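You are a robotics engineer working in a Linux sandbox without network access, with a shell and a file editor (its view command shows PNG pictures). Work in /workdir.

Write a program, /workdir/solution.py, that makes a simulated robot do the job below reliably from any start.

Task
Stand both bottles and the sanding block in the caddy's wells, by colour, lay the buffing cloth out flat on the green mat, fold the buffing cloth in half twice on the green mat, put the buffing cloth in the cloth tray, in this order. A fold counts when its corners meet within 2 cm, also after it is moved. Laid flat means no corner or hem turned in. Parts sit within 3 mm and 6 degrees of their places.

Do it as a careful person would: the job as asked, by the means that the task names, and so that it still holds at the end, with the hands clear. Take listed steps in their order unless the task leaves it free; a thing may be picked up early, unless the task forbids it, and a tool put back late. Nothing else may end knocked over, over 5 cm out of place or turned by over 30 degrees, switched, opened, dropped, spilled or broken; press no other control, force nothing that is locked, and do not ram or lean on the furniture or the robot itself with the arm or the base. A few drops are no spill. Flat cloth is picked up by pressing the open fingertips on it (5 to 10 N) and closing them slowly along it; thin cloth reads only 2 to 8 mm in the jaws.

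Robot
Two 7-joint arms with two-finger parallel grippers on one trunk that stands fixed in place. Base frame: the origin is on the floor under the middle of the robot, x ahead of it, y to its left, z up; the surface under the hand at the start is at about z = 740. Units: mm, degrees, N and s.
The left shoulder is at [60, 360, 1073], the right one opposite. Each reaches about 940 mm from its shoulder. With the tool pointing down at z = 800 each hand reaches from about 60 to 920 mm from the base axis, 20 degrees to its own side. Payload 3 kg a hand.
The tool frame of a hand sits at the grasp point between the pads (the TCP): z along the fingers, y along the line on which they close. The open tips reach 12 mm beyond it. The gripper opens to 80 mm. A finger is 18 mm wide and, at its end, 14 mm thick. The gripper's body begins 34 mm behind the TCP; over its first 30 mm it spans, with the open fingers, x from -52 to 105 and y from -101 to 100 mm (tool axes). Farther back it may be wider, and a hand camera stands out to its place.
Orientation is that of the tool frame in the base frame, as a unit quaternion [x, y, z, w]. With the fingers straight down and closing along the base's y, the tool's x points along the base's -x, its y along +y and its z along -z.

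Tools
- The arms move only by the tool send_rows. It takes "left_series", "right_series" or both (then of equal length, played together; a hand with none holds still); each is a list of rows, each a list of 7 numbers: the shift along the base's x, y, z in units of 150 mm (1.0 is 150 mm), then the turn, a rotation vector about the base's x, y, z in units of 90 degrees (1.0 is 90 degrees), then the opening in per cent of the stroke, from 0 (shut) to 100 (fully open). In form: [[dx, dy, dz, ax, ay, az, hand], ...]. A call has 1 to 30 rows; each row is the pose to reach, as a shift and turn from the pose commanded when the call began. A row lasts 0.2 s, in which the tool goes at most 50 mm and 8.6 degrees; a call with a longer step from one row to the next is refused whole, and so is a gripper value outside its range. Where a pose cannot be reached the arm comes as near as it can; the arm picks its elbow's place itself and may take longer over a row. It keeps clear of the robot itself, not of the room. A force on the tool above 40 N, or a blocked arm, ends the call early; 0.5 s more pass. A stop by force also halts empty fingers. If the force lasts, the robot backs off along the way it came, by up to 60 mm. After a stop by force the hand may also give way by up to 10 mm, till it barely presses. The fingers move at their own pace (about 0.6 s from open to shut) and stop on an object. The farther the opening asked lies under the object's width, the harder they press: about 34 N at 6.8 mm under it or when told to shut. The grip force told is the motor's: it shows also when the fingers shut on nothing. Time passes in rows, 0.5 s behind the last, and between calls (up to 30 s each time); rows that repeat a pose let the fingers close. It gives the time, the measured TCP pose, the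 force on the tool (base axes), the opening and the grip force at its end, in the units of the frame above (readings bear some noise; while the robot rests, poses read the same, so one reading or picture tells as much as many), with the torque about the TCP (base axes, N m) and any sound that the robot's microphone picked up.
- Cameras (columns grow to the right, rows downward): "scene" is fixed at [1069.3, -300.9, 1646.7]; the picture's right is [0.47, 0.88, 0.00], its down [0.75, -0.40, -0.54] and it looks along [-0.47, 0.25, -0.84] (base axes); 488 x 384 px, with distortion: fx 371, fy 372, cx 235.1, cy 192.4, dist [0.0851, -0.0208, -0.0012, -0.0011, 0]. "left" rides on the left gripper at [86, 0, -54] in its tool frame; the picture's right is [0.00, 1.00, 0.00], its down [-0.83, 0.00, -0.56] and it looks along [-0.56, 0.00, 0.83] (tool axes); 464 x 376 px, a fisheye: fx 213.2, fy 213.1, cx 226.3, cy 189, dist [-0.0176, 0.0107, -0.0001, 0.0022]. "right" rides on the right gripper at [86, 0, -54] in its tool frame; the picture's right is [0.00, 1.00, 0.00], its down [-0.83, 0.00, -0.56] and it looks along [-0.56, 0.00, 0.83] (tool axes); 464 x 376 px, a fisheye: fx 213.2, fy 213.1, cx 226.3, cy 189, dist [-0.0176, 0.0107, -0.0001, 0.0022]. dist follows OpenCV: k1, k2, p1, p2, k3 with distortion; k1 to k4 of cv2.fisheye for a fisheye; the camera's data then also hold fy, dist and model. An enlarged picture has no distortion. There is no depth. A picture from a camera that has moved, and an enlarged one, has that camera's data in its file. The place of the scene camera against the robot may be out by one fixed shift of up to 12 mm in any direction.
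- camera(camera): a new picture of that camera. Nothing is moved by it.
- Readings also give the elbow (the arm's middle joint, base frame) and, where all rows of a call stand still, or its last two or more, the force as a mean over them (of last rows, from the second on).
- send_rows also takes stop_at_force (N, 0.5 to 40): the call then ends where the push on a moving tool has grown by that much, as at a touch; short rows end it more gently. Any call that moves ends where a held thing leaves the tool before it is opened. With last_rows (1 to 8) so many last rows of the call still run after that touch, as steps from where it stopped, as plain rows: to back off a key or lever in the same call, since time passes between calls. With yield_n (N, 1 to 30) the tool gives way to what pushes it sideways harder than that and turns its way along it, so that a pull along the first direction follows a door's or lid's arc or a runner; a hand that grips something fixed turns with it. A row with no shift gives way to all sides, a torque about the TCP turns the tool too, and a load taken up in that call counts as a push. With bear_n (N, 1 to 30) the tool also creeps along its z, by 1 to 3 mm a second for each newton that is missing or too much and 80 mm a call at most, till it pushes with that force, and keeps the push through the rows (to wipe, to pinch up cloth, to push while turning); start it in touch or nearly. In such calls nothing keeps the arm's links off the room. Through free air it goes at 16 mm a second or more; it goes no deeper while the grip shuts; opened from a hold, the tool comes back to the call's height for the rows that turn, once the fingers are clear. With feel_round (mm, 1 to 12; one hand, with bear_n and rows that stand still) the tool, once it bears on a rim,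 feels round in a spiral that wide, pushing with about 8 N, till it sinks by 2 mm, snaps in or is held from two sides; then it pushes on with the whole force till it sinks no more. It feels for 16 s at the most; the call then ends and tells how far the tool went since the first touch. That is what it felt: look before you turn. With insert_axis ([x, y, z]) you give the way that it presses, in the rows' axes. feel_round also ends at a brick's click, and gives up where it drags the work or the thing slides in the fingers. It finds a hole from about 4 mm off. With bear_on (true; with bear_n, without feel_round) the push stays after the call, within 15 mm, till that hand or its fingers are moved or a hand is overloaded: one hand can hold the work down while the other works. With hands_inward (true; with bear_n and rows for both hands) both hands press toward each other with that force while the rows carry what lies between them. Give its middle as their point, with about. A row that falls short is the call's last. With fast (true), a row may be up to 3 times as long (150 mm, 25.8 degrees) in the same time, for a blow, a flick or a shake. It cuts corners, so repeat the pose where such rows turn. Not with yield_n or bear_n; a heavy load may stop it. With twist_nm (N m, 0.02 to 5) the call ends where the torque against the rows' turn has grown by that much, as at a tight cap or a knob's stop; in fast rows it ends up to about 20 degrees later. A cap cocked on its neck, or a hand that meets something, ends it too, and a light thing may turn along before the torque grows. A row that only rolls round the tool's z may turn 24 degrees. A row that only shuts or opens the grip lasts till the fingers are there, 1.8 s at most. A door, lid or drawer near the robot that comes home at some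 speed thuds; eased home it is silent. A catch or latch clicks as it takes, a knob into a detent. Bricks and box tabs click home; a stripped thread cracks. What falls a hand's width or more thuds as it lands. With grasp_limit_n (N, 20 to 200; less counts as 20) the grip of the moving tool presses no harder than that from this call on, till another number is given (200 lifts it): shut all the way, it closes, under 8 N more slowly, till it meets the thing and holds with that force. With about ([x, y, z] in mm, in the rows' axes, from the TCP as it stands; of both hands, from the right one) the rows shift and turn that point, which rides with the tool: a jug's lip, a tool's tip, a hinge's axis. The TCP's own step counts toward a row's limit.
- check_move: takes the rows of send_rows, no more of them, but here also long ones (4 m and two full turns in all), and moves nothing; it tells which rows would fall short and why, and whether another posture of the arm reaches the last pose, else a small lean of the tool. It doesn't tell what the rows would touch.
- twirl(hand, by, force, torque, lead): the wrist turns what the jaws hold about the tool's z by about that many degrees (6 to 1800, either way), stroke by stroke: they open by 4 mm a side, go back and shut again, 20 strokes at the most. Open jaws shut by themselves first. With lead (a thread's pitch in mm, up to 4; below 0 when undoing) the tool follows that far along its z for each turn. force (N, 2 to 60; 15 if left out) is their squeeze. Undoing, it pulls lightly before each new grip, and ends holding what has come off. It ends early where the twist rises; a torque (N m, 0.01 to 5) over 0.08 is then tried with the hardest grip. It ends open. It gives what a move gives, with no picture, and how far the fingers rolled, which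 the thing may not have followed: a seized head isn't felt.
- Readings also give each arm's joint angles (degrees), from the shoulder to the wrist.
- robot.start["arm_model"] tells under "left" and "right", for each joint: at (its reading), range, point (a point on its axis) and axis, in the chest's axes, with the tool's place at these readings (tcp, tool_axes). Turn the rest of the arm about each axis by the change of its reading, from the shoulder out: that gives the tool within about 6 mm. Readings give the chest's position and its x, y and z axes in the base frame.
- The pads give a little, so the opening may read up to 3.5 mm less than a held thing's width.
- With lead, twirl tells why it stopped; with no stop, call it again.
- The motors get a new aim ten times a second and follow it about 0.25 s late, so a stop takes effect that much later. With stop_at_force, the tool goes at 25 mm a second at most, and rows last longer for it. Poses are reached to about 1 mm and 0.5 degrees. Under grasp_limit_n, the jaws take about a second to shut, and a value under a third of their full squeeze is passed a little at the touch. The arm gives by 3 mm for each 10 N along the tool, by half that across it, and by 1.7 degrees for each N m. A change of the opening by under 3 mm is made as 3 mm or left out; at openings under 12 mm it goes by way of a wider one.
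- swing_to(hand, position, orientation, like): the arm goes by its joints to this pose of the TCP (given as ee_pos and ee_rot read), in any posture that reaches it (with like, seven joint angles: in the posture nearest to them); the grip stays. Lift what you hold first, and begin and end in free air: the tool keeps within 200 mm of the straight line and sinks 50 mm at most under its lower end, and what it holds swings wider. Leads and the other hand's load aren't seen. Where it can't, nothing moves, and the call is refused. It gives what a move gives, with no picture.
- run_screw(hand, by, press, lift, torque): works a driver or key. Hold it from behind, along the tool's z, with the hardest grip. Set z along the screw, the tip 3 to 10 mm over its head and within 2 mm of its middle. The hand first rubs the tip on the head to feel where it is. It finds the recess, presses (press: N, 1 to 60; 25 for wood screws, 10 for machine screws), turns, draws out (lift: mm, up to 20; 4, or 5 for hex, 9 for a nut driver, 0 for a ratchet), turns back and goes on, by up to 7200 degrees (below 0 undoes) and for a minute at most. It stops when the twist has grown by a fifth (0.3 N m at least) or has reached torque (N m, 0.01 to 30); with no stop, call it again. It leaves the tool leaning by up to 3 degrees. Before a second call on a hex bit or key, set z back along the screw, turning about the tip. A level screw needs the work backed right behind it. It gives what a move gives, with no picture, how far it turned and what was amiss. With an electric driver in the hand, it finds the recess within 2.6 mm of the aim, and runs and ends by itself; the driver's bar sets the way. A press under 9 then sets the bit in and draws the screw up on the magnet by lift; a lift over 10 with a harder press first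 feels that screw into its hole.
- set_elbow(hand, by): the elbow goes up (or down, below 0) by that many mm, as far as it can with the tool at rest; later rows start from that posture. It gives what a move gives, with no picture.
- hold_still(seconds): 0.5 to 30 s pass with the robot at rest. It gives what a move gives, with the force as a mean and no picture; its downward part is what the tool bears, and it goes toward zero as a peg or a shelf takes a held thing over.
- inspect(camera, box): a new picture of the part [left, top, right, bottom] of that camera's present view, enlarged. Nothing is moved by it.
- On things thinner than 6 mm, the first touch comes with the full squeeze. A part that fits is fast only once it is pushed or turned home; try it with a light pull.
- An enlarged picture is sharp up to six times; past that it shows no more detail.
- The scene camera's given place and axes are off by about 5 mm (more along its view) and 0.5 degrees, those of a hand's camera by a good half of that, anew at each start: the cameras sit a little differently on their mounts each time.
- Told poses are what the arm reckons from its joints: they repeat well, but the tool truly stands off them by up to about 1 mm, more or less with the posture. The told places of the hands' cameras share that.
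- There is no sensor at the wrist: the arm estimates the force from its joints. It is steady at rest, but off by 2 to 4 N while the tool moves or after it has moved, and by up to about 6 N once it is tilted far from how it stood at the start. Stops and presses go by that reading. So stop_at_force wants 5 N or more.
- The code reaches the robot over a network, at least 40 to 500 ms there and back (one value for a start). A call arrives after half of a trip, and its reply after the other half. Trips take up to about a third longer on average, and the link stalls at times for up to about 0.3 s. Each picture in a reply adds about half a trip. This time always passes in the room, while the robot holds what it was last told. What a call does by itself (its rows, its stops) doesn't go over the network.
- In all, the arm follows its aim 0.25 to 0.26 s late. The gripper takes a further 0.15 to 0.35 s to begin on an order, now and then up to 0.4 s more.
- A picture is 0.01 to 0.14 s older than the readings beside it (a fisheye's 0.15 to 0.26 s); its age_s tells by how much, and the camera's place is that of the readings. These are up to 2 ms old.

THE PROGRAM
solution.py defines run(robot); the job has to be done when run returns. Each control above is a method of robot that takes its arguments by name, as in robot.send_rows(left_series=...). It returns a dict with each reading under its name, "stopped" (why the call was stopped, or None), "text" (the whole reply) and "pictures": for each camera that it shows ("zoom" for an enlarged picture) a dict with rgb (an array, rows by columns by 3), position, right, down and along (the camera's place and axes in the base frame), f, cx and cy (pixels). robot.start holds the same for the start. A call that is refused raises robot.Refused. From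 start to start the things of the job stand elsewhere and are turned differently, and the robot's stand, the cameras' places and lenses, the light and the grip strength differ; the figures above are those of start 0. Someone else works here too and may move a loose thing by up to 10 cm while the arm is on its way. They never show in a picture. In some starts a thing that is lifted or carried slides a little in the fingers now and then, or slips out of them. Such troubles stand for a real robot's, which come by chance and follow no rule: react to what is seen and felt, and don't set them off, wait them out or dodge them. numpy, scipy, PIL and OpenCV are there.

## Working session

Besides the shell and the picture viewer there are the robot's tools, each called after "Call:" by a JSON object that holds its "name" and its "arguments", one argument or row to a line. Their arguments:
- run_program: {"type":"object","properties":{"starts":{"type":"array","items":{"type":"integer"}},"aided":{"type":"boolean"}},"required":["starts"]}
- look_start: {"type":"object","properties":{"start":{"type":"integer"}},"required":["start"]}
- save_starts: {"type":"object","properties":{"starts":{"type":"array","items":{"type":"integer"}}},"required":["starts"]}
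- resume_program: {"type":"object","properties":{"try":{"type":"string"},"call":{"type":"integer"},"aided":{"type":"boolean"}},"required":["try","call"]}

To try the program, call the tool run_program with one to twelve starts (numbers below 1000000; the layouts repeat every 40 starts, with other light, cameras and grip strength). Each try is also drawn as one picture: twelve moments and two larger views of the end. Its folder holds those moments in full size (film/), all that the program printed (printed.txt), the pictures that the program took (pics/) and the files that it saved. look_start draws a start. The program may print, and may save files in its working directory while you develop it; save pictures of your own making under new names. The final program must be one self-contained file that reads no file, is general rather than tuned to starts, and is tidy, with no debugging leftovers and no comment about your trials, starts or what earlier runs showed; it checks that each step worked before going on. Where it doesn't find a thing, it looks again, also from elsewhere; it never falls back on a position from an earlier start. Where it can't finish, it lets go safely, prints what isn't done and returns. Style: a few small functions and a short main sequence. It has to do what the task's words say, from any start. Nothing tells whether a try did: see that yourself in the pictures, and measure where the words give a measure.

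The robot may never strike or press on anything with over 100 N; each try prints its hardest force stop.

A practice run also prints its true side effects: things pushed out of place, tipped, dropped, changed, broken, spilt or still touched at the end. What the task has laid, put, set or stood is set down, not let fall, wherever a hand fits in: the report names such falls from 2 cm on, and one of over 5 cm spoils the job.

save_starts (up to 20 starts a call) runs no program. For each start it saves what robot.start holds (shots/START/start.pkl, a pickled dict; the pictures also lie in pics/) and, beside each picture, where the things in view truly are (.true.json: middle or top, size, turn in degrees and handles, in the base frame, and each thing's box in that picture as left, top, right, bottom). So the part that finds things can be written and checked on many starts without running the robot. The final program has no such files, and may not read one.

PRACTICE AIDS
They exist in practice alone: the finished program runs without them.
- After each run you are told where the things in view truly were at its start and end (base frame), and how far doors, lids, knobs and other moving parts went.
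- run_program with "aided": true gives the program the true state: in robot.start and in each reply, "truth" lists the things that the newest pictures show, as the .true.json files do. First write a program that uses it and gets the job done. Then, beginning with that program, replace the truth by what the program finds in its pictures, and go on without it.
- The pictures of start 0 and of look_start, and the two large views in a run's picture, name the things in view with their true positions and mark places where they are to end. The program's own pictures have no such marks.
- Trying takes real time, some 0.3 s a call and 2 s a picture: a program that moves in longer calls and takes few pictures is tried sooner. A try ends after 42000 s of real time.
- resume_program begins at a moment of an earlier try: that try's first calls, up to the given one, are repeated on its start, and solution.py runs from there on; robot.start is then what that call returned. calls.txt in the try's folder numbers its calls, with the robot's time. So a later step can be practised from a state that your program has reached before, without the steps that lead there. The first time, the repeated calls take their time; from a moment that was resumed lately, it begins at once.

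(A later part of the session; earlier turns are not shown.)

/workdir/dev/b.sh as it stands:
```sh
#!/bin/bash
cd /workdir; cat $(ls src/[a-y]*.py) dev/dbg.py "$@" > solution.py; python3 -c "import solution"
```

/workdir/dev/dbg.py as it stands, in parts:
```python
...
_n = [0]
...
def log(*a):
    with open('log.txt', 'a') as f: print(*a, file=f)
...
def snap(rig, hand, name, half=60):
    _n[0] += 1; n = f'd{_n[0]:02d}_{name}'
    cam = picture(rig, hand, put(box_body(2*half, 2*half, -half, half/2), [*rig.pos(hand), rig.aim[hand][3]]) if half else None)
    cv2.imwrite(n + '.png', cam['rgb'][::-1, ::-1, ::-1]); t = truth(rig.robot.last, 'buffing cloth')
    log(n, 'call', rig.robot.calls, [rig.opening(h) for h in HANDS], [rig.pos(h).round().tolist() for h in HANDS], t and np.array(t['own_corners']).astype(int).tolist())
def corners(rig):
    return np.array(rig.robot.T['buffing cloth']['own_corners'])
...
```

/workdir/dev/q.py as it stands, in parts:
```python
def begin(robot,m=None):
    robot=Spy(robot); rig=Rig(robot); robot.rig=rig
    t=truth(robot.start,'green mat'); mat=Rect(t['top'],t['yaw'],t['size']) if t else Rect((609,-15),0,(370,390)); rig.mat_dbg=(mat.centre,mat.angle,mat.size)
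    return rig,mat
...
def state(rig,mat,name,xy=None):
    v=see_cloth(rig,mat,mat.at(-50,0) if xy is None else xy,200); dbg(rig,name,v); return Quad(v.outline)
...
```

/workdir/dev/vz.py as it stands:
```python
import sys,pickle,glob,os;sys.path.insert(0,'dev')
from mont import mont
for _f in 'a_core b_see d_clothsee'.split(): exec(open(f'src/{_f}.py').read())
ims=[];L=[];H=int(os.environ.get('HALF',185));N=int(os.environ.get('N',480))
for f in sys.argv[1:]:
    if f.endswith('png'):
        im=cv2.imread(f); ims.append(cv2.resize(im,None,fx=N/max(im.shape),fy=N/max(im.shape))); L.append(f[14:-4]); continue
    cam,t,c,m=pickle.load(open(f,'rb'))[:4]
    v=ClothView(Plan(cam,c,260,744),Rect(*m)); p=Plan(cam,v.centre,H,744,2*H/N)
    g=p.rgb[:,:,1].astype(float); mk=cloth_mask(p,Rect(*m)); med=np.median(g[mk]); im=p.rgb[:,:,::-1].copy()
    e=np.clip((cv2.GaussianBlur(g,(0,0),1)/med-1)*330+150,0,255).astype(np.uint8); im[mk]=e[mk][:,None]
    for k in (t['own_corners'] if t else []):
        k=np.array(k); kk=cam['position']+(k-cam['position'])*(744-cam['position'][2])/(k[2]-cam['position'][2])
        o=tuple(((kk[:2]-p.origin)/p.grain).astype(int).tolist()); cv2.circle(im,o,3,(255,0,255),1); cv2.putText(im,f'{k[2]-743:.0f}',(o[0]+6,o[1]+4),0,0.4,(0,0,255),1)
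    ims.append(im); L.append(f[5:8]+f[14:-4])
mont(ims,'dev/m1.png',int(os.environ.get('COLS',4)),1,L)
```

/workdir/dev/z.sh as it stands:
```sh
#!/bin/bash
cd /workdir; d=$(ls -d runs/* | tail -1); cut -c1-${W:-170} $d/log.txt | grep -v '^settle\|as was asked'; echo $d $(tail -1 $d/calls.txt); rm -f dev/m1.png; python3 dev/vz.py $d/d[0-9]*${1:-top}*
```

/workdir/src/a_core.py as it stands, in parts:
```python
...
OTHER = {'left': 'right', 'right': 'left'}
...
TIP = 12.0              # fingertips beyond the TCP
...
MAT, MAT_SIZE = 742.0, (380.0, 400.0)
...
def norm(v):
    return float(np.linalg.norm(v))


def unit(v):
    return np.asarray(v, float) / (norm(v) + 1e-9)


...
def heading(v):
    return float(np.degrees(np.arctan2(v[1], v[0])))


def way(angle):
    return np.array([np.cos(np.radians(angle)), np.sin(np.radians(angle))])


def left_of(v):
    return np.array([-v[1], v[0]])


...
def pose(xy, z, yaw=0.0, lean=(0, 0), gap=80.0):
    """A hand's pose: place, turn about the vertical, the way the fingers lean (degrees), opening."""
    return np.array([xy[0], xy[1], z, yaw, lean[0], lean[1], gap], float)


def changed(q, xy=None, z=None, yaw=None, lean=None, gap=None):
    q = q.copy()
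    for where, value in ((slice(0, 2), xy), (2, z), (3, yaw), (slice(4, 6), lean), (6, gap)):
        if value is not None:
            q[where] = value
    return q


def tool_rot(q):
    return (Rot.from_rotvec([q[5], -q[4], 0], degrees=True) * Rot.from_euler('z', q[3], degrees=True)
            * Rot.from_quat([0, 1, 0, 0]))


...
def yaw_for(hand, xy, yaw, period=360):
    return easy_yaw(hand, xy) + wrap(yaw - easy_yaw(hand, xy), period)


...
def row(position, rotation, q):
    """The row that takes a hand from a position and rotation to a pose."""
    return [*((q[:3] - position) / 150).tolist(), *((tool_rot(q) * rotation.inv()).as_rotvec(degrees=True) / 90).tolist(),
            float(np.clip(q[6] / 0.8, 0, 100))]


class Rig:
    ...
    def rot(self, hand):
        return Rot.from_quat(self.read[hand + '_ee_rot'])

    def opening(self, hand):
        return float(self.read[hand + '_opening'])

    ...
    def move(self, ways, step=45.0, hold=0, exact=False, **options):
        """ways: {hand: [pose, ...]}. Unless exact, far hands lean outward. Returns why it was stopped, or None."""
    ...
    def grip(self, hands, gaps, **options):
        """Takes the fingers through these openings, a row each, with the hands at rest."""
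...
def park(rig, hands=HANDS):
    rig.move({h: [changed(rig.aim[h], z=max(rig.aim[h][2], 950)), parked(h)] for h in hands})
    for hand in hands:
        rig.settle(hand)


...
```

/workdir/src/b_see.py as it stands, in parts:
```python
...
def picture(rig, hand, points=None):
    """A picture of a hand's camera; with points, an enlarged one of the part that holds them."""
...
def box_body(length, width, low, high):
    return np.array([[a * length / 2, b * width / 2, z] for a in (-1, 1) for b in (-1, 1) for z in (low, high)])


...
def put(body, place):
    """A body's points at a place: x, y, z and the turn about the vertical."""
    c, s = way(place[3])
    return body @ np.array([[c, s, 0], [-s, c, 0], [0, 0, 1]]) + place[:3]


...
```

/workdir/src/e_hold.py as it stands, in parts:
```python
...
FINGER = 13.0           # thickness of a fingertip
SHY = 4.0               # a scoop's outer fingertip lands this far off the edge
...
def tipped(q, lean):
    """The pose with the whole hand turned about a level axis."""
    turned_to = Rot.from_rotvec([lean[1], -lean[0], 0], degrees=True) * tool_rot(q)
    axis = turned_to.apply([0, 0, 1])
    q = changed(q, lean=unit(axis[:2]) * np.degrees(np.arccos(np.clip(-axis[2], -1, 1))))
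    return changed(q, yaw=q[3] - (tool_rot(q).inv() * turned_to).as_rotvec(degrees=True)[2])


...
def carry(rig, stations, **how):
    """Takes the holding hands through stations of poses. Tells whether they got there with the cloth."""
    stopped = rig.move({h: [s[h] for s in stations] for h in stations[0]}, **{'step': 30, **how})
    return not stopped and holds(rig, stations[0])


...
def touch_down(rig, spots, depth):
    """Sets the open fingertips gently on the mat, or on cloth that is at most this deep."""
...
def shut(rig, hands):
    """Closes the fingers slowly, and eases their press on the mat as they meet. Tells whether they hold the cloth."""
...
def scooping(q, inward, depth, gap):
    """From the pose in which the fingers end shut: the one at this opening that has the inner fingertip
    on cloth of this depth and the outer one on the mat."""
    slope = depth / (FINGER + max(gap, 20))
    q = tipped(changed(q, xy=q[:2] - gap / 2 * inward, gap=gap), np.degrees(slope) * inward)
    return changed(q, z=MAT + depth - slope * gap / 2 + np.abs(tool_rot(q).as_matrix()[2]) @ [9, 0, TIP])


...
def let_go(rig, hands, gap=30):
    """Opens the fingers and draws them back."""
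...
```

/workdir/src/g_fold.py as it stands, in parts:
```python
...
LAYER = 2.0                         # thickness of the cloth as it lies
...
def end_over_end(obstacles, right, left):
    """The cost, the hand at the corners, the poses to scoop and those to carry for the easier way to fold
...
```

View /workdir/dev/m1.png

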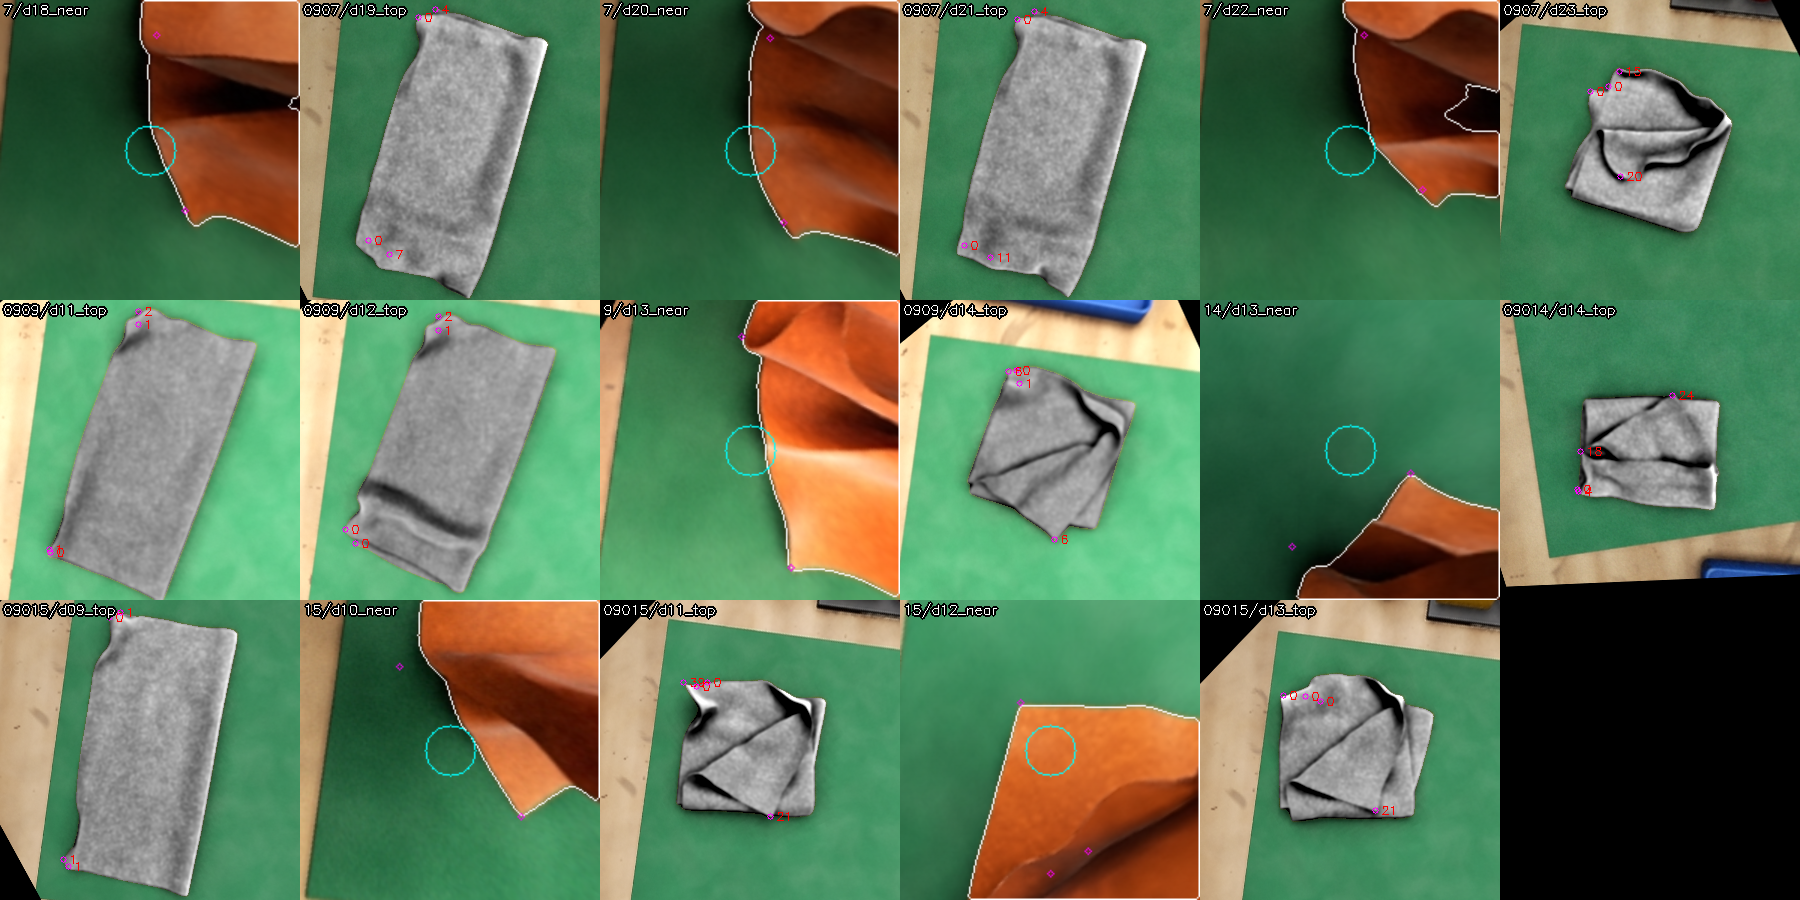

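```bash
cd /workdir && cat > dev/k7.py <<'EOF'

def trial(rig,hand,edge,inward,depth,gap,force,lean=0,steps=(5,5,5,9),name='s'):
    xy=edge+(gap-SHY)*inward
    yaw=yaw_for(hand,xy,heading(inward)-90,180)
    q=pose(xy,MAT+17,yaw,lean*way(yaw),0)
    p0=scooping(q,inward,depth,gap)
    touch_down(rig,{hand:p0},3)
    if force!=7: rig.grip([hand],[gap]*4,bear_n=force)
    g=gap; snap(rig,hand,name,34)
    for s in steps:
        a=scooping(q,inward,depth,g); g-=s
        rig.read=rig.robot.send_rows(**{hand+'_series':[row(a[:3],tool_rot(a),scooping(q,inward,depth,g))]*2})
        log('   ',g,rig.opening(hand),rig.read[hand+'_ft_force'],round(float(rig.rot(hand).inv().apply(rig.read[hand+'_moment'])[0]),2))
        snap(rig,hand,name,34)
    shut(rig,[hand]); rig.move({hand:[changed(rig.aim[hand],z=MAT+50)]},step=15,exact=True); snap(rig,hand,name,50)
    rig.move({hand:[changed(rig.aim[hand],xy=edge+15*inward,z=MAT+22)]},step=15,exact=True); let_go(rig,[hand])
def run(robot):
    rig,mat=begin(robot)
    st=state(rig,mat,'top'); r,l=st.corners[[0,3]]; s=unit(l-r); t=-left_of(s)
    trial(rig,'right',r+24*t,s,4,36,7,22)
    trial(rig,'left',l+24*t,-s,4,36,7,0)
    trial(rig,'right',(r+l)/2,t,4,36,20,0)
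EOF
dev/b.sh dev/q.py dev/k7.py
```

```text
(no output)
```

Call:
{"name": "resume_program", "arguments": {
  "try": "090_start15",
  "call": 98,
  "aided": true
}}

```text
start 15: the program ran to its end; ended at 373 s after 68 calls; force stops 0; side effects: none; picture: runs/091_start15/film.png
truly, at the start (base frame, mm): polish bottle middle [963.0, -307.0, 790.0], turned 12.0 degrees; sealant bottle middle [617.0, -353.0, 786.0], turned -155.0 degrees; sanding block middle [695.0, -257.0, 763.0], turned -53.0 degrees; buffing cloth middle [751.0, 13.0, 763.0], its own corners [[817.0, -12.0, 743.0], [830.0, 68.0, 770.0], [699.0, -29.0, 749.0], [746.0, -82.0, 745.0]], 22% lying open; green mat top [724.0, 32.0, 742.0], turned 98.0 degrees; cloth tray top [680.0, 388.0, 744.0], turned 114.0 degrees; cloth tray middle [680.0, 388.0, 752.0], turned 114.0 degrees; right lamp cluster middle [679.0, -565.0, 804.0], turned 98.0 degrees; red plug middle [767.0, -482.0, 746.0], turned 98.0 degrees; polishing caddy middle [830.0, -226.0, 754.0], turned -172.0 degrees; red plug middle [773.0, -532.0, 746.0], turned 98.0 degrees
truly, at the end (base frame, mm): polish bottle middle [963.0, -307.0, 790.0], turned 12.0 degrees; sealant bottle middle [617.0, -353.0, 786.0], turned -155.0 degrees; sanding block middle [695.0, -257.0, 763.0], turned -53.0 degrees; buffing cloth middle [634.0, 34.0, 746.0], its own corners [[520.0, 140.0, 743.0], [588.0, -118.0, 743.0], [606.0, -105.0, 744.0], [552.0, 150.0, 743.0]], 50% lying open; green mat top [724.0, 32.0, 742.0], turned 98.0 degrees; cloth tray top [680.0, 388.0, 744.0], turned 114.0 degrees; polishing caddy middle [830.0, -226.0, 754.0], turned -172.0 degrees; cloth tray middle [680.0, 388.0, 752.0],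 turned 114.0 degrees
```

```bash
cd /workdir && W=140 COLS=6 N=320 dev/z.sh _s | grep -v '^d[0-9]*_s'
```

```text
d01_top t 273.2 call 6 [79.6, 80.0] [[543, 161, 744], [596, -113, 743], [608, -118, 744], [549, 169, 744]] 0.49
  quad [[590, -121], [741, -96], [687, 201], [549, 171]] [147. 298.] 11.6 12.5
  pressed [(-0.7, 5.9, 0.22)]
    31 32.0 [-1.0, -2.9, 5.7] 0.34
    26 26.0 [-3.1, -0.4, 5.6] 0.19
    21 18.4 [-1.7, -1.0, 5.3] 0.23
    12 10.8 [-1.1, -1.3, 4.2] 0.12
  shut [3.2] call 22
  pressed [(0.3, 7.2, -0.31)]
    31 31.2 [-3.4, 2.8, 6.8] -0.19
    26 23.2 [-2.8, -0.2, 7.2] -0.44
    21 18.8 [0.0, 0.7, 7.3] -0.15
    12 10.8 [-2.4, 2.4, 7.5] -0.2
  shut [4.4] call 42
  pressed [(1.1, 6.8, -0.31)]
    31 32.4 [-10.4, -5.3, 20.0] -0.75
    26 26.4 [-12.8, -3.6, 21.2] -0.6
  STOP call 59 stopped in row 2 (right hand): the held thing left the tool; the commanded pose is now the measured one
    21 22.0 [-2.1, 0.4, 2.0] 0.15
    12 10.4 [-1.2, 1.5, 1.0] 0.0
  shut [0.0] call 63
runs/091_start15 166 373.1 s send_rows
```

View /workdir/dev/m1.png

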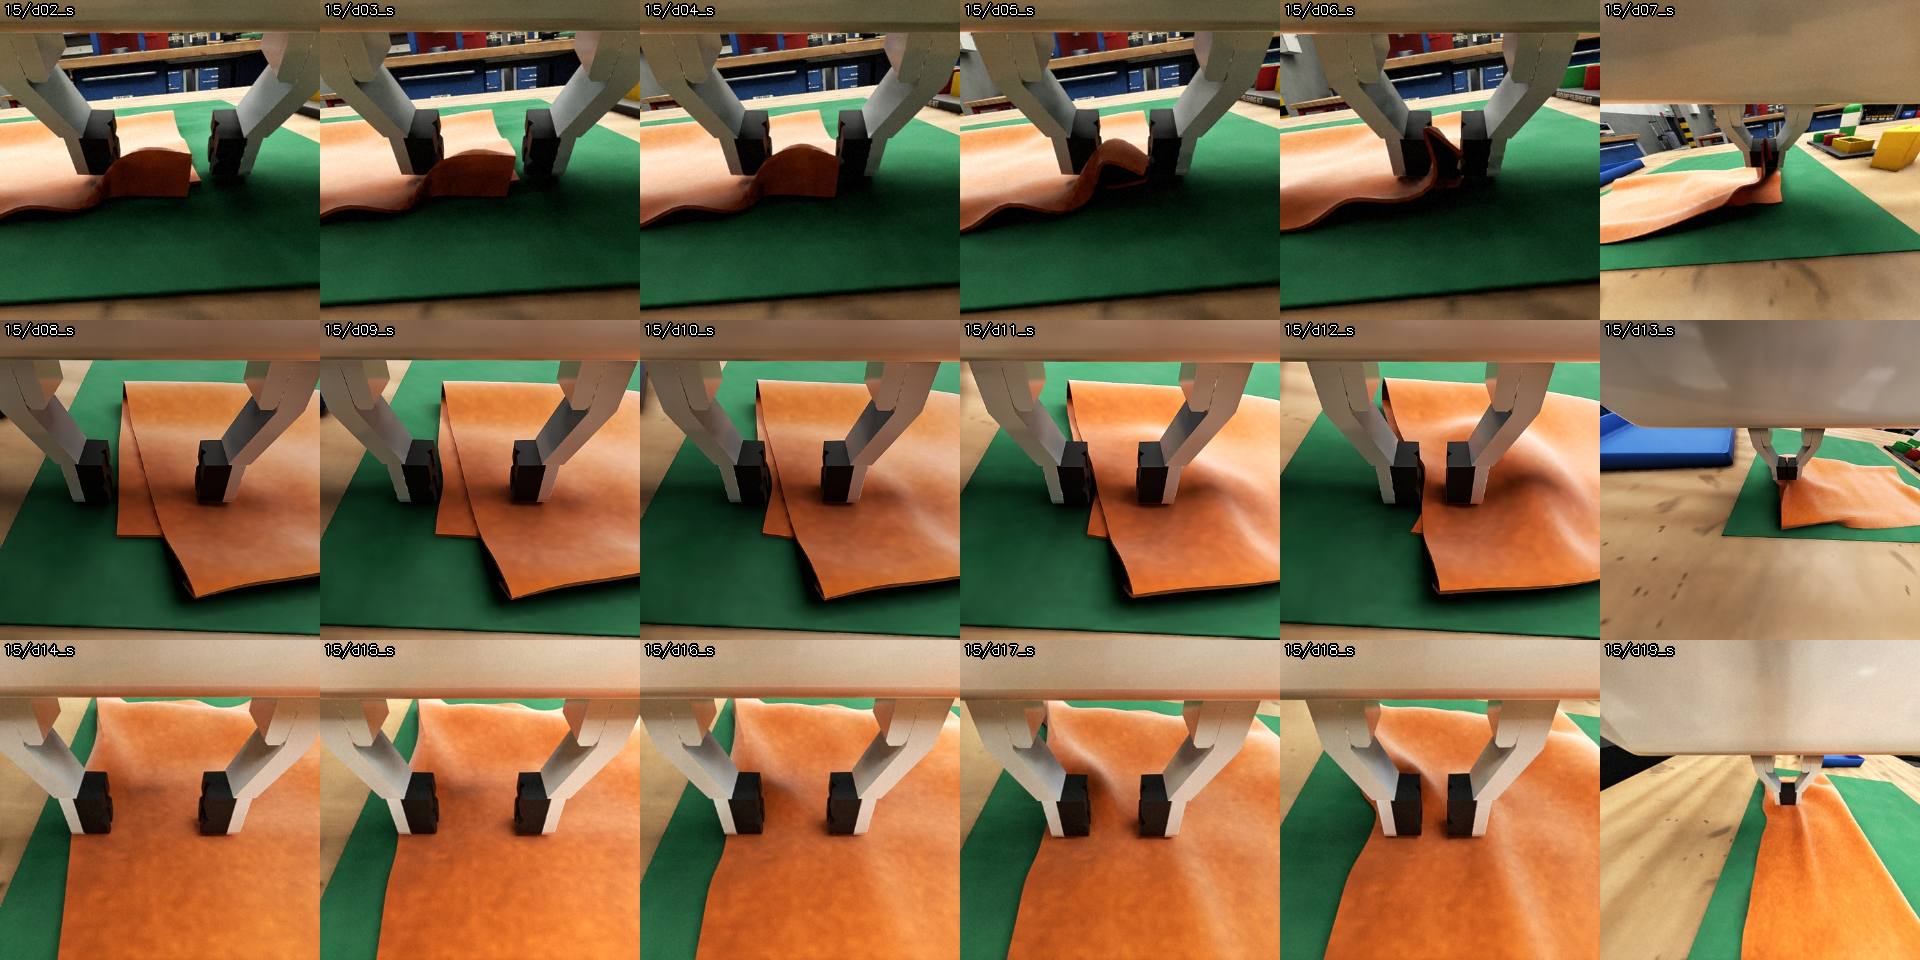

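```bash
cd /workdir && cat > dev/tr.py <<'EOF'

def mom(rig,hand): return round(float(rig.rot(hand).inv().apply(rig.read[hand+'_moment'])[0]),2)
def trial(rig,hand,edge,inward,depth,gap,force,lean=0,steps=(0.3,0.3,0.4),name='s',keep=False):
    xy=edge+(gap-SHY)*inward
    yaw=yaw_for(hand,xy,heading(inward)-90,180)
    q=pose(xy,MAT+17,yaw,lean*way(yaw),0)
    p0=scooping(q,inward,depth,gap); sg=np.sign(tool_rot(q).apply([0,1,0])[:2]@inward)
    touch_down(rig,{hand:p0},3)
    if force!=7: rig.grip([hand],[gap]*4,bear_n=force)
    g=gap; M=[(sg*mom(rig,hand),rig.read[hand+'_ft_force'][2])]; snap(rig,hand,name,gap/2+16)
    for s in steps:
        a=scooping(q,inward,depth,g); g2=g-s*(gap-12)
        rig.read=rig.robot.send_rows(**{hand+'_series':[row(a[:3],tool_rot(a),scooping(q,inward,depth,x)) for x in np.linspace(g,g2,2+int((g-g2)/5))[1:]]}); g=g2
        M.append((sg*mom(rig,hand),rig.read[hand+'_ft_force'][2]))
        snap(rig,hand,name,gap/2+16)
    shut(rig,[hand]); rig.move({hand:[changed(rig.aim[hand],xy=xy+15*inward,z=MAT+70)]},step=15,exact=True); snap(rig,hand,name,50)
    C=corners(rig); log('RESULT',depth,gap,force,'outer load +',np.array(M).tolist(),rig.opening(hand),[int(c[2]-743) for c in C if norm(c[:2]-xy)<100])
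    if keep: return
    rig.move({hand:[changed(rig.aim[hand],xy=edge+15*inward,z=MAT+22)]},step=15,exact=True); let_go(rig,[hand])
    _n[0]+=1; cv2.imwrite(f'd{_n[0]:02d}_{name}.png',picture(rig,hand,put(box_body(110,110,0,0),[*(edge+20*inward),MAT,0]))['rgb'][::-1,::-1,::-1])
def ends(rig,mat):
    st=state(rig,mat,'top'); r,l=st.corners[[0,3]]; s=unit(l-r); return r,l,s,-left_of(s)
EOF
cat > dev/k7.py <<'EOF'
def run(robot):
    rig,mat=begin(robot)
    r,l,s,t=ends(rig,mat)
    trial(rig,'right',r+24*t,s,2.0,36,16,22)
    trial(rig,'left',l+24*t,-s,2.0,36,16,0)
    r,l,s,t=ends(rig,mat)
    trial(rig,'right',(r+l)/2,t,2.0,64,16,0)
EOF
cat dev/tr.py dev/k7.py > dev/k8.py; dev/b.sh dev/q.py dev/k8.py
```

```text
(no output)
```

Call:
{"name": "resume_program", "arguments": {
  "try": "090_start15",
  "call": 98,
  "aided": true
}}

```text
start 15: the program ran to its end; ended at 378 s after 70 calls; force stops 0; side effects: none; picture: runs/092_start15/film.png
truly, at the start (base frame, mm): polish bottle middle [963.0, -307.0, 790.0], turned 12.0 degrees; sealant bottle middle [617.0, -353.0, 786.0], turned -155.0 degrees; sanding block middle [695.0, -257.0, 763.0], turned -53.0 degrees; buffing cloth middle [751.0, 13.0, 763.0], its own corners [[817.0, -12.0, 743.0], [830.0, 68.0, 770.0], [699.0, -29.0, 749.0], [746.0, -82.0, 745.0]], 22% lying open; green mat top [724.0, 32.0, 742.0], turned 98.0 degrees; cloth tray top [680.0, 388.0, 744.0], turned 114.0 degrees; cloth tray middle [680.0, 388.0, 752.0], turned 114.0 degrees; right lamp cluster middle [679.0, -565.0, 804.0], turned 98.0 degrees; red plug middle [767.0, -482.0, 746.0], turned 98.0 degrees; polishing caddy middle [830.0, -226.0, 754.0], turned -172.0 degrees; red plug middle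 [773.0, -532.0, 746.0], turned 98.0 degrees
truly, at the end (base frame, mm): polish bottle middle [963.0, -307.0, 790.0], turned 12.0 degrees; sealant bottle middle [617.0, -353.0, 786.0], turned -155.0 degrees; sanding block middle [695.0, -257.0, 763.0], turned -53.0 degrees; buffing cloth middle [612.0, 39.0, 751.0], its own corners [[552.0, 114.0, 755.0], [577.0, -66.0, 743.0], [604.0, -83.0, 743.0], [544.0, 127.0, 743.0]], 39% lying open; green mat top [724.0, 32.0, 742.0], turned 98.0 degrees; cloth tray top [680.0, 388.0, 744.0], turned 114.0 degrees; polishing caddy middle [830.0, -226.0, 754.0], turned -172.0 degrees; cloth tray middle [680.0, 388.0, 752.0], turned 114.0 degrees
```

```bash
cd /workdir && W=170 COLS=6 N=300 dev/z.sh _s | grep 'RESULT\|STOP\|runs\|pressed'
```

```text
  pressed [(-0.6, 5.0, 0.14)]
RESULT 2.0 36 16 outer load + [[0.29, 12.5], [0.61, 13.8], [0.25, 10.6], [0.02, 1.9]] 2.8 [59, 5]
  pressed [(0.5, 6.9, -0.09)]
RESULT 2.0 36 16 outer load + [[-0.01, 14.9], [0.16, 13.3], [-0.14, 18.3], [-0.02, 13.5]] 2.4 [70, 51]
  pressed [(0.6, 6.4, -0.07)]
  STOP call 58 stopped in row 4 (right hand): the held thing left the tool; the commanded pose is now the measured one
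RESULT 2.0 64 16 outer load + [[0.37, 16.4], [0.01, 2.4], [-0.19, 4.6], [-0.19, 1.7]] 6.4 [0]
runs/092_start15 168 377.6 s inspect
```

View /workdir/dev/m1.png

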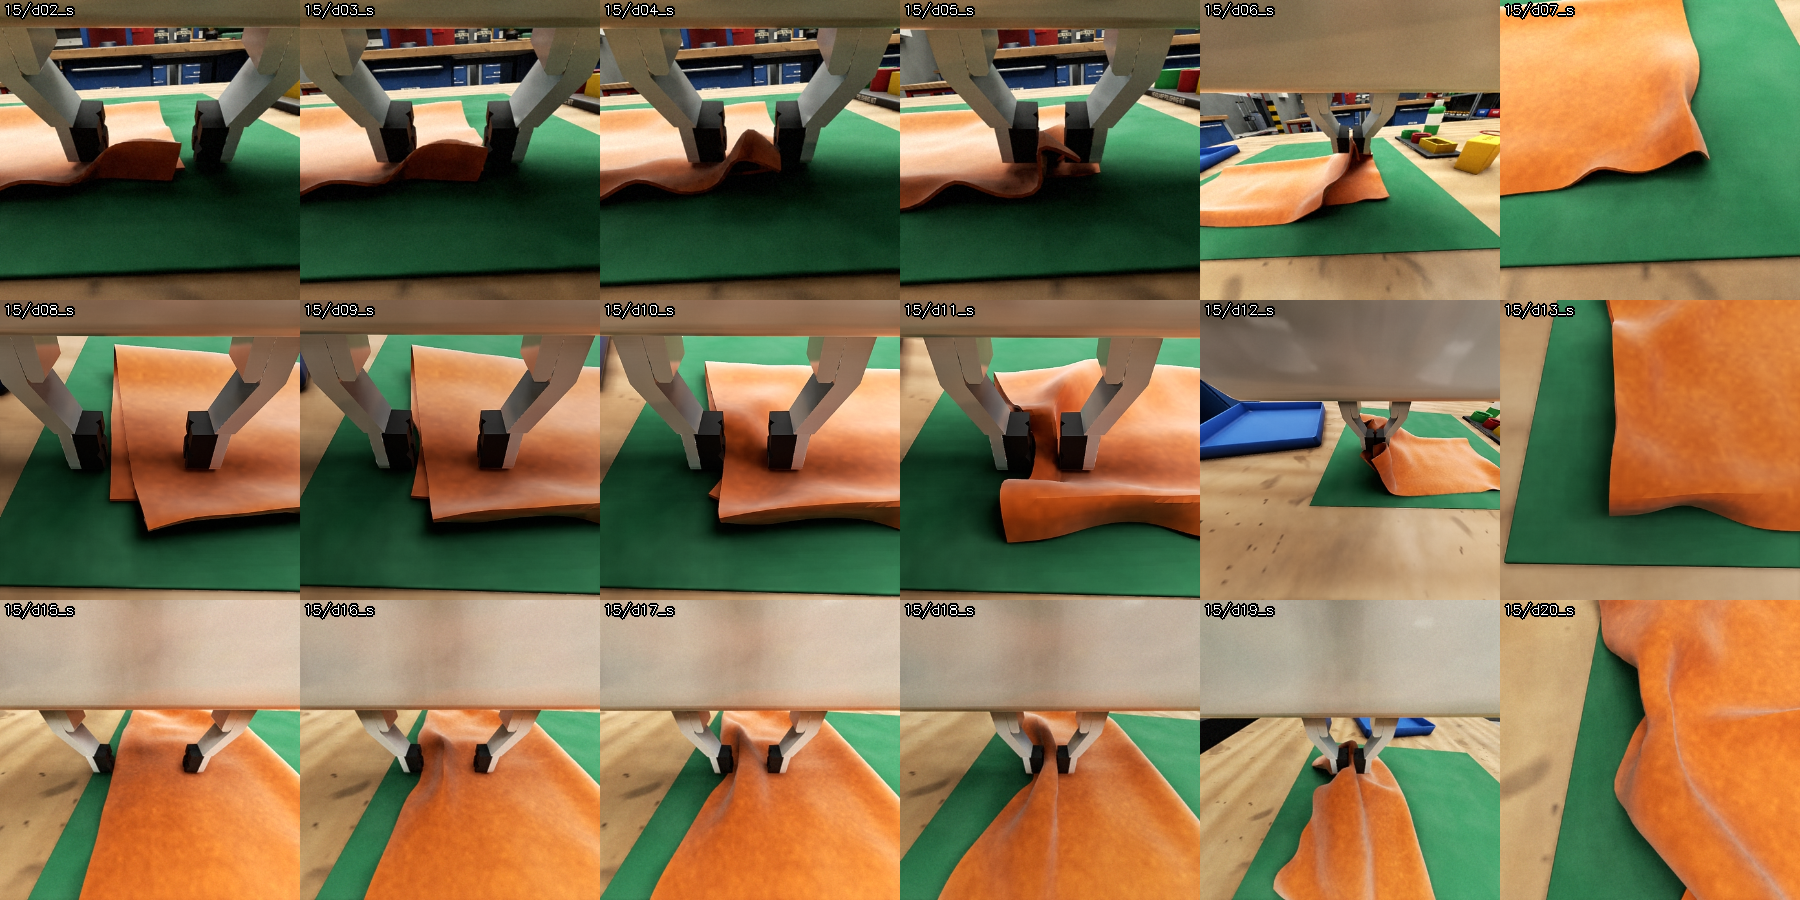

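```bash
cd /workdir && cat > dev/tr.py <<'EOF'

def lever(rig,hand,inward):
    """where the press acts, from the middle toward the inner finger"""
    F=np.array(rig.read[hand+'_ft_force']); M=1000*np.array(rig.read[hand+'_moment'])-np.cross([0,0,-TIP],F)
    return -M[:2]@left_of(inward)/max(F[2],3)
def slope_of(rig,hand,inward,gap):
    y=rig.rot(hand).apply([0,1,0]); return y[2]*np.sign(y[:2]@inward)*(gap+FINGER)
def level(rig,hand,inward,gap):
    out=[]
    for k in range(6):
        rig.grip([hand],[gap]*3,bear_n=18)
        l=lever(rig,hand,inward); out.append((round(slope_of(rig,hand,inward,gap),1),round(l)))
        if abs(l)<0.25*gap: break
        t=0.8*np.clip(l/(gap/2+6),-1,1)
        r=[0,0,0,*(t*-left_of(inward)/90).tolist(),0,gap/0.8]
        rig.read=rig.robot.send_rows(**{hand+'_series':[r]})
    return np.array(out).tolist()
def trial(rig,hand,edge,inward,depth,gap,force=12,lean=0,name='s',keep=False):
    xy=edge+(gap-SHY)*inward
    yaw=yaw_for(hand,xy,heading(inward)-90,180)
    q=pose(xy,MAT+17,yaw,lean*way(yaw),0)
    p0=scooping(q,inward,depth,gap)
    if not touch_down(rig,{hand:p0},3): return log('RESULT unreachable')
    L=level(rig,hand,inward,gap)
    gaps=np.linspace(gap,10,int(gap/4)); P=[scooping(q,inward,depth,g) for g in gaps]
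    rows=[row(p0[:3]-[0,0,0.3*(18-force)],tool_rot(p0),changed(a,gap=b[6])) for a,b in zip(P,P[1:]+P[-1:])]
    rig.read=rig.robot.send_rows(**{hand+'_series':rows}); e=(round(lever(rig,hand,inward)),rig.read[hand+'_ft_force'][2])
    snap(rig,hand,name,34)
    shut(rig,[hand]); rig.move({hand:[changed(rig.aim[hand],xy=xy+15*inward,z=MAT+70)]},step=15,exact=True); snap(rig,hand,name,40)
    C=corners(rig); log('RESULT',hand,depth,gap,L,e,rig.opening(hand),[int(c[2]-743) for c in C if norm(c[:2]-xy)<100])
    if keep: return
    rig.move({hand:[changed(rig.aim[hand],xy=edge+15*inward,z=MAT+22)]},step=15,exact=True); let_go(rig,[hand])
    _n[0]+=1; cv2.imwrite(f'd{_n[0]:02d}_{name}.png',picture(rig,hand,put(box_body(110,110,0,0),[*(edge+20*inward),MAT,0]))['rgb'][::-1,::-1,::-1])
def ends(rig,mat):
    st=state(rig,mat,'top'); r,l=st.corners[[0,3]]; s=unit(l-r); return r,l,s,-left_of(s)
EOF
cat > dev/k7.py <<'EOF'
def run(robot):
    rig,mat=begin(robot)
    for hand,i,j,gap in (('right',0,3,20),('left',3,0,26),('right',0,1,31),('left',3,2,36),('right',1,0,24),('left',2,3,28)):
        st=state(rig,mat,'top',mat.centre); a,b=st.corners[[i,j]]; e=a+(42 if i+j==3 and i*j==0 else 90)*unit(b-a); inw=left_of(unit(b-a)); inw*=np.sign(inw@(st.centre-e))
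        e=st.outline[np.linalg.norm(st.outline-e,axis=1).argmin()]
        trial(rig,hand,e,inw,1.0,gap)
EOF
cat dev/tr.py dev/k7.py > dev/k8.py; dev/b.sh dev/q.py dev/k8.py
```

```text
(no output)
```

Call:
{"name": "resume_program", "arguments": {
  "try": "080_start0",
  "call": 70,
  "aided": true
}}

```text
start 0: the program ran to its end; ended at 362 s after 118 calls; force stops 4, the hardest at 95 N; side effects: none; picture: runs/093_start0/film.png
truly, at the start (base frame, mm): polish bottle middle [852.0, -316.0, 790.0], turned -155.0 degrees; sealant bottle middle [525.0, -319.0, 786.0], turned 58.0 degrees; sanding block middle [676.0, -437.0, 763.0], turned -91.0 degrees; buffing cloth middle [568.0, 45.0, 763.0], its own corners [[608.0, -19.0, 743.0], [663.0, 52.0, 767.0], [519.0, 28.0, 743.0], [504.0, -41.0, 753.0]], 22% lying open; green mat top [609.0, -15.0, 742.0], turned 90.0 degrees; cloth tray top [691.0, 353.0, 744.0], turned 73.0 degrees; polishing caddy middle [680.0, -285.0, 754.0], turned -180.0 degrees; red plug middle [583.0, -530.0, 746.0], turned 90.0 degrees; right lamp cluster middle [485.0, -601.0, 804.0], turned 90.0 degrees; red plug middle [583.0, -580.0, 746.0], turned 90.0 degrees; red test lead middle [702.0, -555.0, 742.0]; cloth tray middle [691.0, 353.0, 752.0], turned 73.0 degrees; blue plug middle [583.0, -630.0, 746.0], turned 90.0 degrees; blue plug middle [583.0, -680.0, 746.0], turned 90.0 degrees
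truly, at the end (base frame, mm): polish bottle middle [852.0, -316.0, 790.0], turned -155.0 degrees; sealant bottle middle [525.0, -319.0, 786.0], turned 58.0 degrees; sanding block middle [676.0, -437.0, 763.0], turned -91.0 degrees; buffing cloth middle [599.0, -1.0, 747.0], its own corners [[729.0, -151.0, 747.0], [478.0, -135.0, 743.0], [498.0, 150.0, 743.0], [693.0, 133.0, 743.0]], 83% lying open; green mat top [609.0, -15.0, 742.0], turned 90.0 degrees; cloth tray top [691.0, 353.0, 744.0], turned 73.0 degrees; cloth tray middle [691.0, 353.0, 752.0], turned 73.0 degrees; polishing caddy middle [680.0, -285.0, 754.0], turned -180.0 degrees; right lamp cluster middle [485.0, -601.0, 804.0], turned 90.0 degrees
```

```bash
cd /workdir && W=170 COLS=6 N=300 dev/z.sh _s | grep 'RESULT\|STOP\|runs'
```

```text
  STOP call 11 stopped in row 5 (right hand): the force on the tool passed its limit at 95 N (the readings are from after the stop); the commanded pose is now the measure
RESULT right 1.0 20 [[1.2, 4.0]] (-74, -0.8) 0.0 [0]
  STOP call 29 stopped in row 6 (left hand): the force on the tool passed its limit at 87 N (the readings are from after the stop); the commanded pose is now the measured
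RESULT left 1.0 26 [[1.3, 4.0]] (2, 1.8) 1.3 [47]
  STOP call 49 stopped in row 7 (right hand): the force on the tool passed its limit at 48 N (the readings are from after the stop); the commanded pose is now the measure
RESULT right 1.0 31 [[1.1, 15.0], [1.3, -7.0]] (47, 0.3) 0.9 [17]
  STOP call 68 stopped in row 9 (left hand): the held thing left the tool; the commanded pose is now the measured one
RESULT left 1.0 36 [[1.1, 12.0], [1.2, -1.0]] (13, 0.9) 2.3 [26]
RESULT right 1.0 24 [[1.3, 16.0], [1.3, 7.0], [1.4, -1.0]] (14, 13.1) 1.7 [16]
RESULT left 1.0 28 [[1.4, 31.0], [1.6, 21.0], [1.8, -3.0]] (13, 13.4) 1.7 [78]
runs/093_start0 188 362.1 s inspect
```

View /workdir/dev/m1.png

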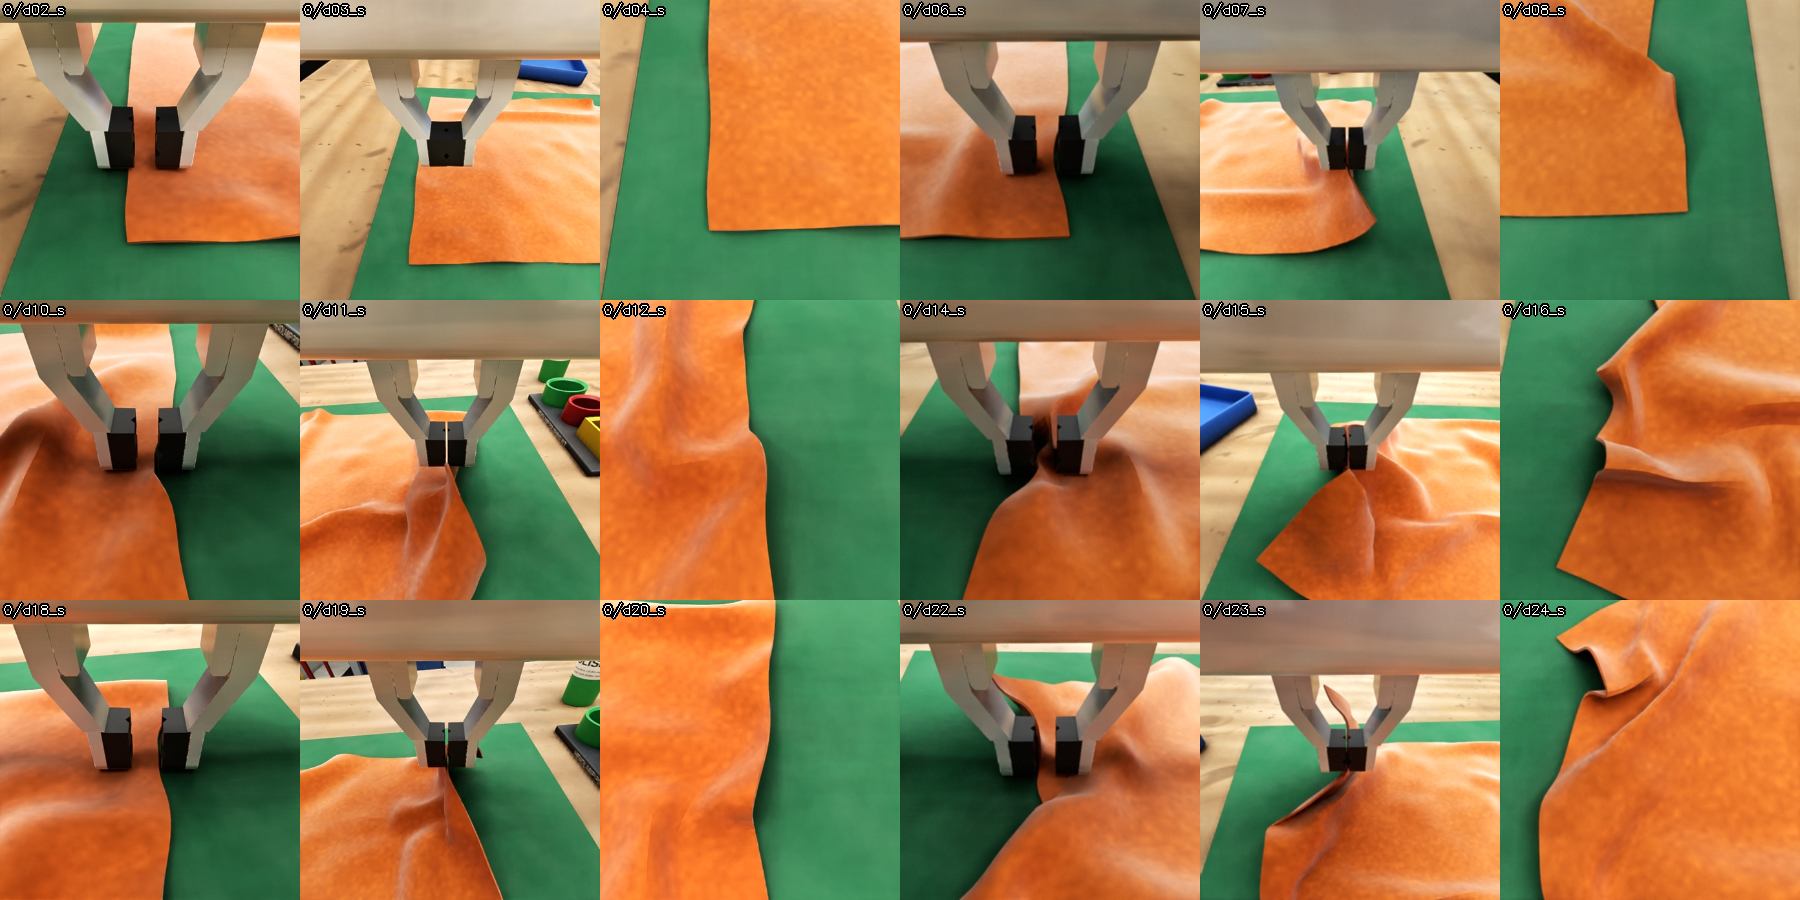

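```bash
cd /workdir && grep -h 'passed its limit' runs/0[5-9]*/log.txt | grep -o 'at [0-9]* N' | sort -k2 -n | uniq -c | awk '{printf "%sx%s ",$1,$3}'; grep -h '^  shut' runs/0[5-9]*/log.txt | wc -l
cat > dev/tr.py <<'EOF'

def lever(rig,hand,inward):
    F=np.array(rig.read[hand+'_ft_force']); M=1000*np.array(rig.read[hand+'_moment'])-np.cross([0,0,-TIP],F)
    return -M[:2]@left_of(inward)/max(F[2],3)
def slope_of(rig,hand,inward,gap):
    y=rig.rot(hand).apply([0,1,0]); return y[2]*np.sign(y[:2]@inward)*(gap+FINGER)
def level(rig,hand,inward,gap):
    out=[]
    for k in range(6):
        rig.grip([hand],[gap]*3,bear_n=14)
        l=lever(rig,hand,inward); out.append((round(slope_of(rig,hand,inward,gap),1),round(l)))
        if abs(l)<0.25*gap: break
        t=0.7*np.clip(l/(gap/2+6),-1,1)
        rig.read=rig.robot.send_rows(**{hand+'_series':[[0,0,0,*(t*-left_of(inward)/90).tolist(),0,gap/0.8]]})
    log('RESULT level',hand,np.array(out).tolist()); return slope_of(rig,hand,inward,gap)
def scoop(rig, spots, inward, depth, gap, force=9):
    if not touch_down(rig, {h: scooping(q,inward,depth,gap) for h, q in spots.items()}, 3): return False
    S={}
    for h,q in spots.items():
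        d=level(rig,h,inward,gap); P=[scooping(q,inward,d,g) for g in np.linspace(gap,12,int(gap/4))]
        S[h+'_series']=[row(P[0][:3]-[0,0,0.3*(14-force)],tool_rot(P[0]),changed(a,gap=b[6])) for a,b in zip(P,P[1:]+P[-1:])]
    rig.read=rig.robot.send_rows(**S); log('RESULT end',[(round(lever(rig,h,inward)),rig.read[h+'_ft_force'][2]) for h in spots])
    for h in spots: snap(rig,h,'s',40)
    return shut(rig, spots)
def ends(rig,mat):
    st=state(rig,mat,'top'); r,l=st.corners[[0,3]]; s=unit(l-r); return r,l,s,-left_of(s)
def side(rig,hand,xy,half=55):
    _n[0]+=1; cv2.imwrite(f'd{_n[0]:02d}_s.png',picture(rig,hand,put(box_body(2*half,2*half,0,25),[*xy,MAT,0]))['rgb'][::-1,::-1,::-1]); log('RESULT side',rig.robot.calls,corners(rig).astype(int).tolist())
EOF
cat > dev/k7.py <<'EOF'
END_GAP=62.0; LAYER=1.3
def run(robot):
    rig,mat=begin(robot)
    r,l,s,t=ends(rig,mat)
    cost,hand,spots,path,a,b=end_over_end(rig.obstacles,r,l); inward=unit(b-a)
    scoop(rig,spots,inward,2*LAYER,END_GAP); carry(rig,path[1:2],step=20,hold=1,exact=True); snap(rig,hand,'s',70)
    carry(rig,path[2:-1]+[{h:changed(q,xy=q[:2]-30*inward) for h,q in path[-1].items()}],step=20,hold=1,exact=True); snap(rig,hand,'s',60)
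    let_go(rig,[OTHER[hand]],24); park(rig,[OTHER[hand]])
    last=tipped(changed(spots[hand],xy=b-45*inward+24*t,z=MAT+28),-15*inward); carry(rig,[{hand:last}],step=15,hold=1,exact=True); snap(rig,hand,'s',60)
    let_go(rig,[hand]); side(rig,hand,b-40*inward+30*t)
    state(rig,mat,'s')
EOF
cat dev/tr.py dev/k7.py > dev/k8.py; dev/b.sh dev/q.py dev/k8.py
```

```text
5x40 2x45 2x46 1x47 5x48 1x49 1x50 3x53 3x54 2x56 2x57 2x58 1x60 2x61 1x63 1x67 1x69 1x87 1x95 1x172 526
```

Call:
{"name": "resume_program", "arguments": {
  "try": "090_start15",
  "call": 98,
  "aided": true
}}

```text
start 15: the program ran to its end; ended at 353 s after 44 calls; force stops 0; side effects: none; picture: runs/094_start15/film.png
truly, at the start (base frame, mm): polish bottle middle [963.0, -307.0, 790.0], turned 12.0 degrees; sealant bottle middle [617.0, -353.0, 786.0], turned -155.0 degrees; sanding block middle [695.0, -257.0, 763.0], turned -53.0 degrees; buffing cloth middle [751.0, 13.0, 763.0], its own corners [[817.0, -12.0, 743.0], [830.0, 68.0, 770.0], [699.0, -29.0, 749.0], [746.0, -82.0, 745.0]], 22% lying open; green mat top [724.0, 32.0, 742.0], turned 98.0 degrees; cloth tray top [680.0, 388.0, 744.0], turned 114.0 degrees; cloth tray middle [680.0, 388.0, 752.0], turned 114.0 degrees; right lamp cluster middle [679.0, -565.0, 804.0], turned 98.0 degrees; red plug middle [767.0, -482.0, 746.0], turned 98.0 degrees; polishing caddy middle [830.0, -226.0, 754.0], turned -172.0 degrees; red plug middle [773.0, -532.0, 746.0], turned 98.0 degrees
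truly, at the end (base frame, mm): polish bottle middle [963.0, -307.0, 790.0], turned 12.0 degrees; sealant bottle middle [617.0, -353.0, 786.0], turned -155.0 degrees; sanding block middle [695.0, -257.0, 763.0], turned -53.0 degrees; buffing cloth middle [650.0, -37.0, 750.0], its own corners [[572.0, -73.0, 754.0], [591.0, -110.0, 743.0], [608.0, -118.0, 743.0], [584.0, -72.0, 760.0]], 25% lying open; green mat top [724.0, 32.0, 742.0], turned 98.0 degrees; cloth tray top [680.0, 388.0, 744.0], turned 114.0 degrees; polishing caddy middle [830.0, -226.0, 754.0], turned -172.0 degrees
```

```bash
cd /workdir && W=170 COLS=4 N=360 HALF=130 dev/z.sh _s | grep 'RESULT\|STOP\|runs\|shut'
```

```text
RESULT level left [[1.6, -36.0], [0.6, -31.0], [-0.1, -35.0], [-0.3, -30.0], [-0.5, -7.0]]
RESULT level right [[2.3, 9.0]]
  STOP call 25 stopped in row 15 (left hand): the held thing left the tool; the commanded pose is now the measured one
RESULT end [(-41, 3.6), (25, 0.5)]
  shut [10.0, 4.4] call 28
RESULT side 40 [[572, -73, 754], [591, -110, 743], [608, -118, 743], [584, -72, 760]]
runs/094_start15 142 352.4 s inspect
```

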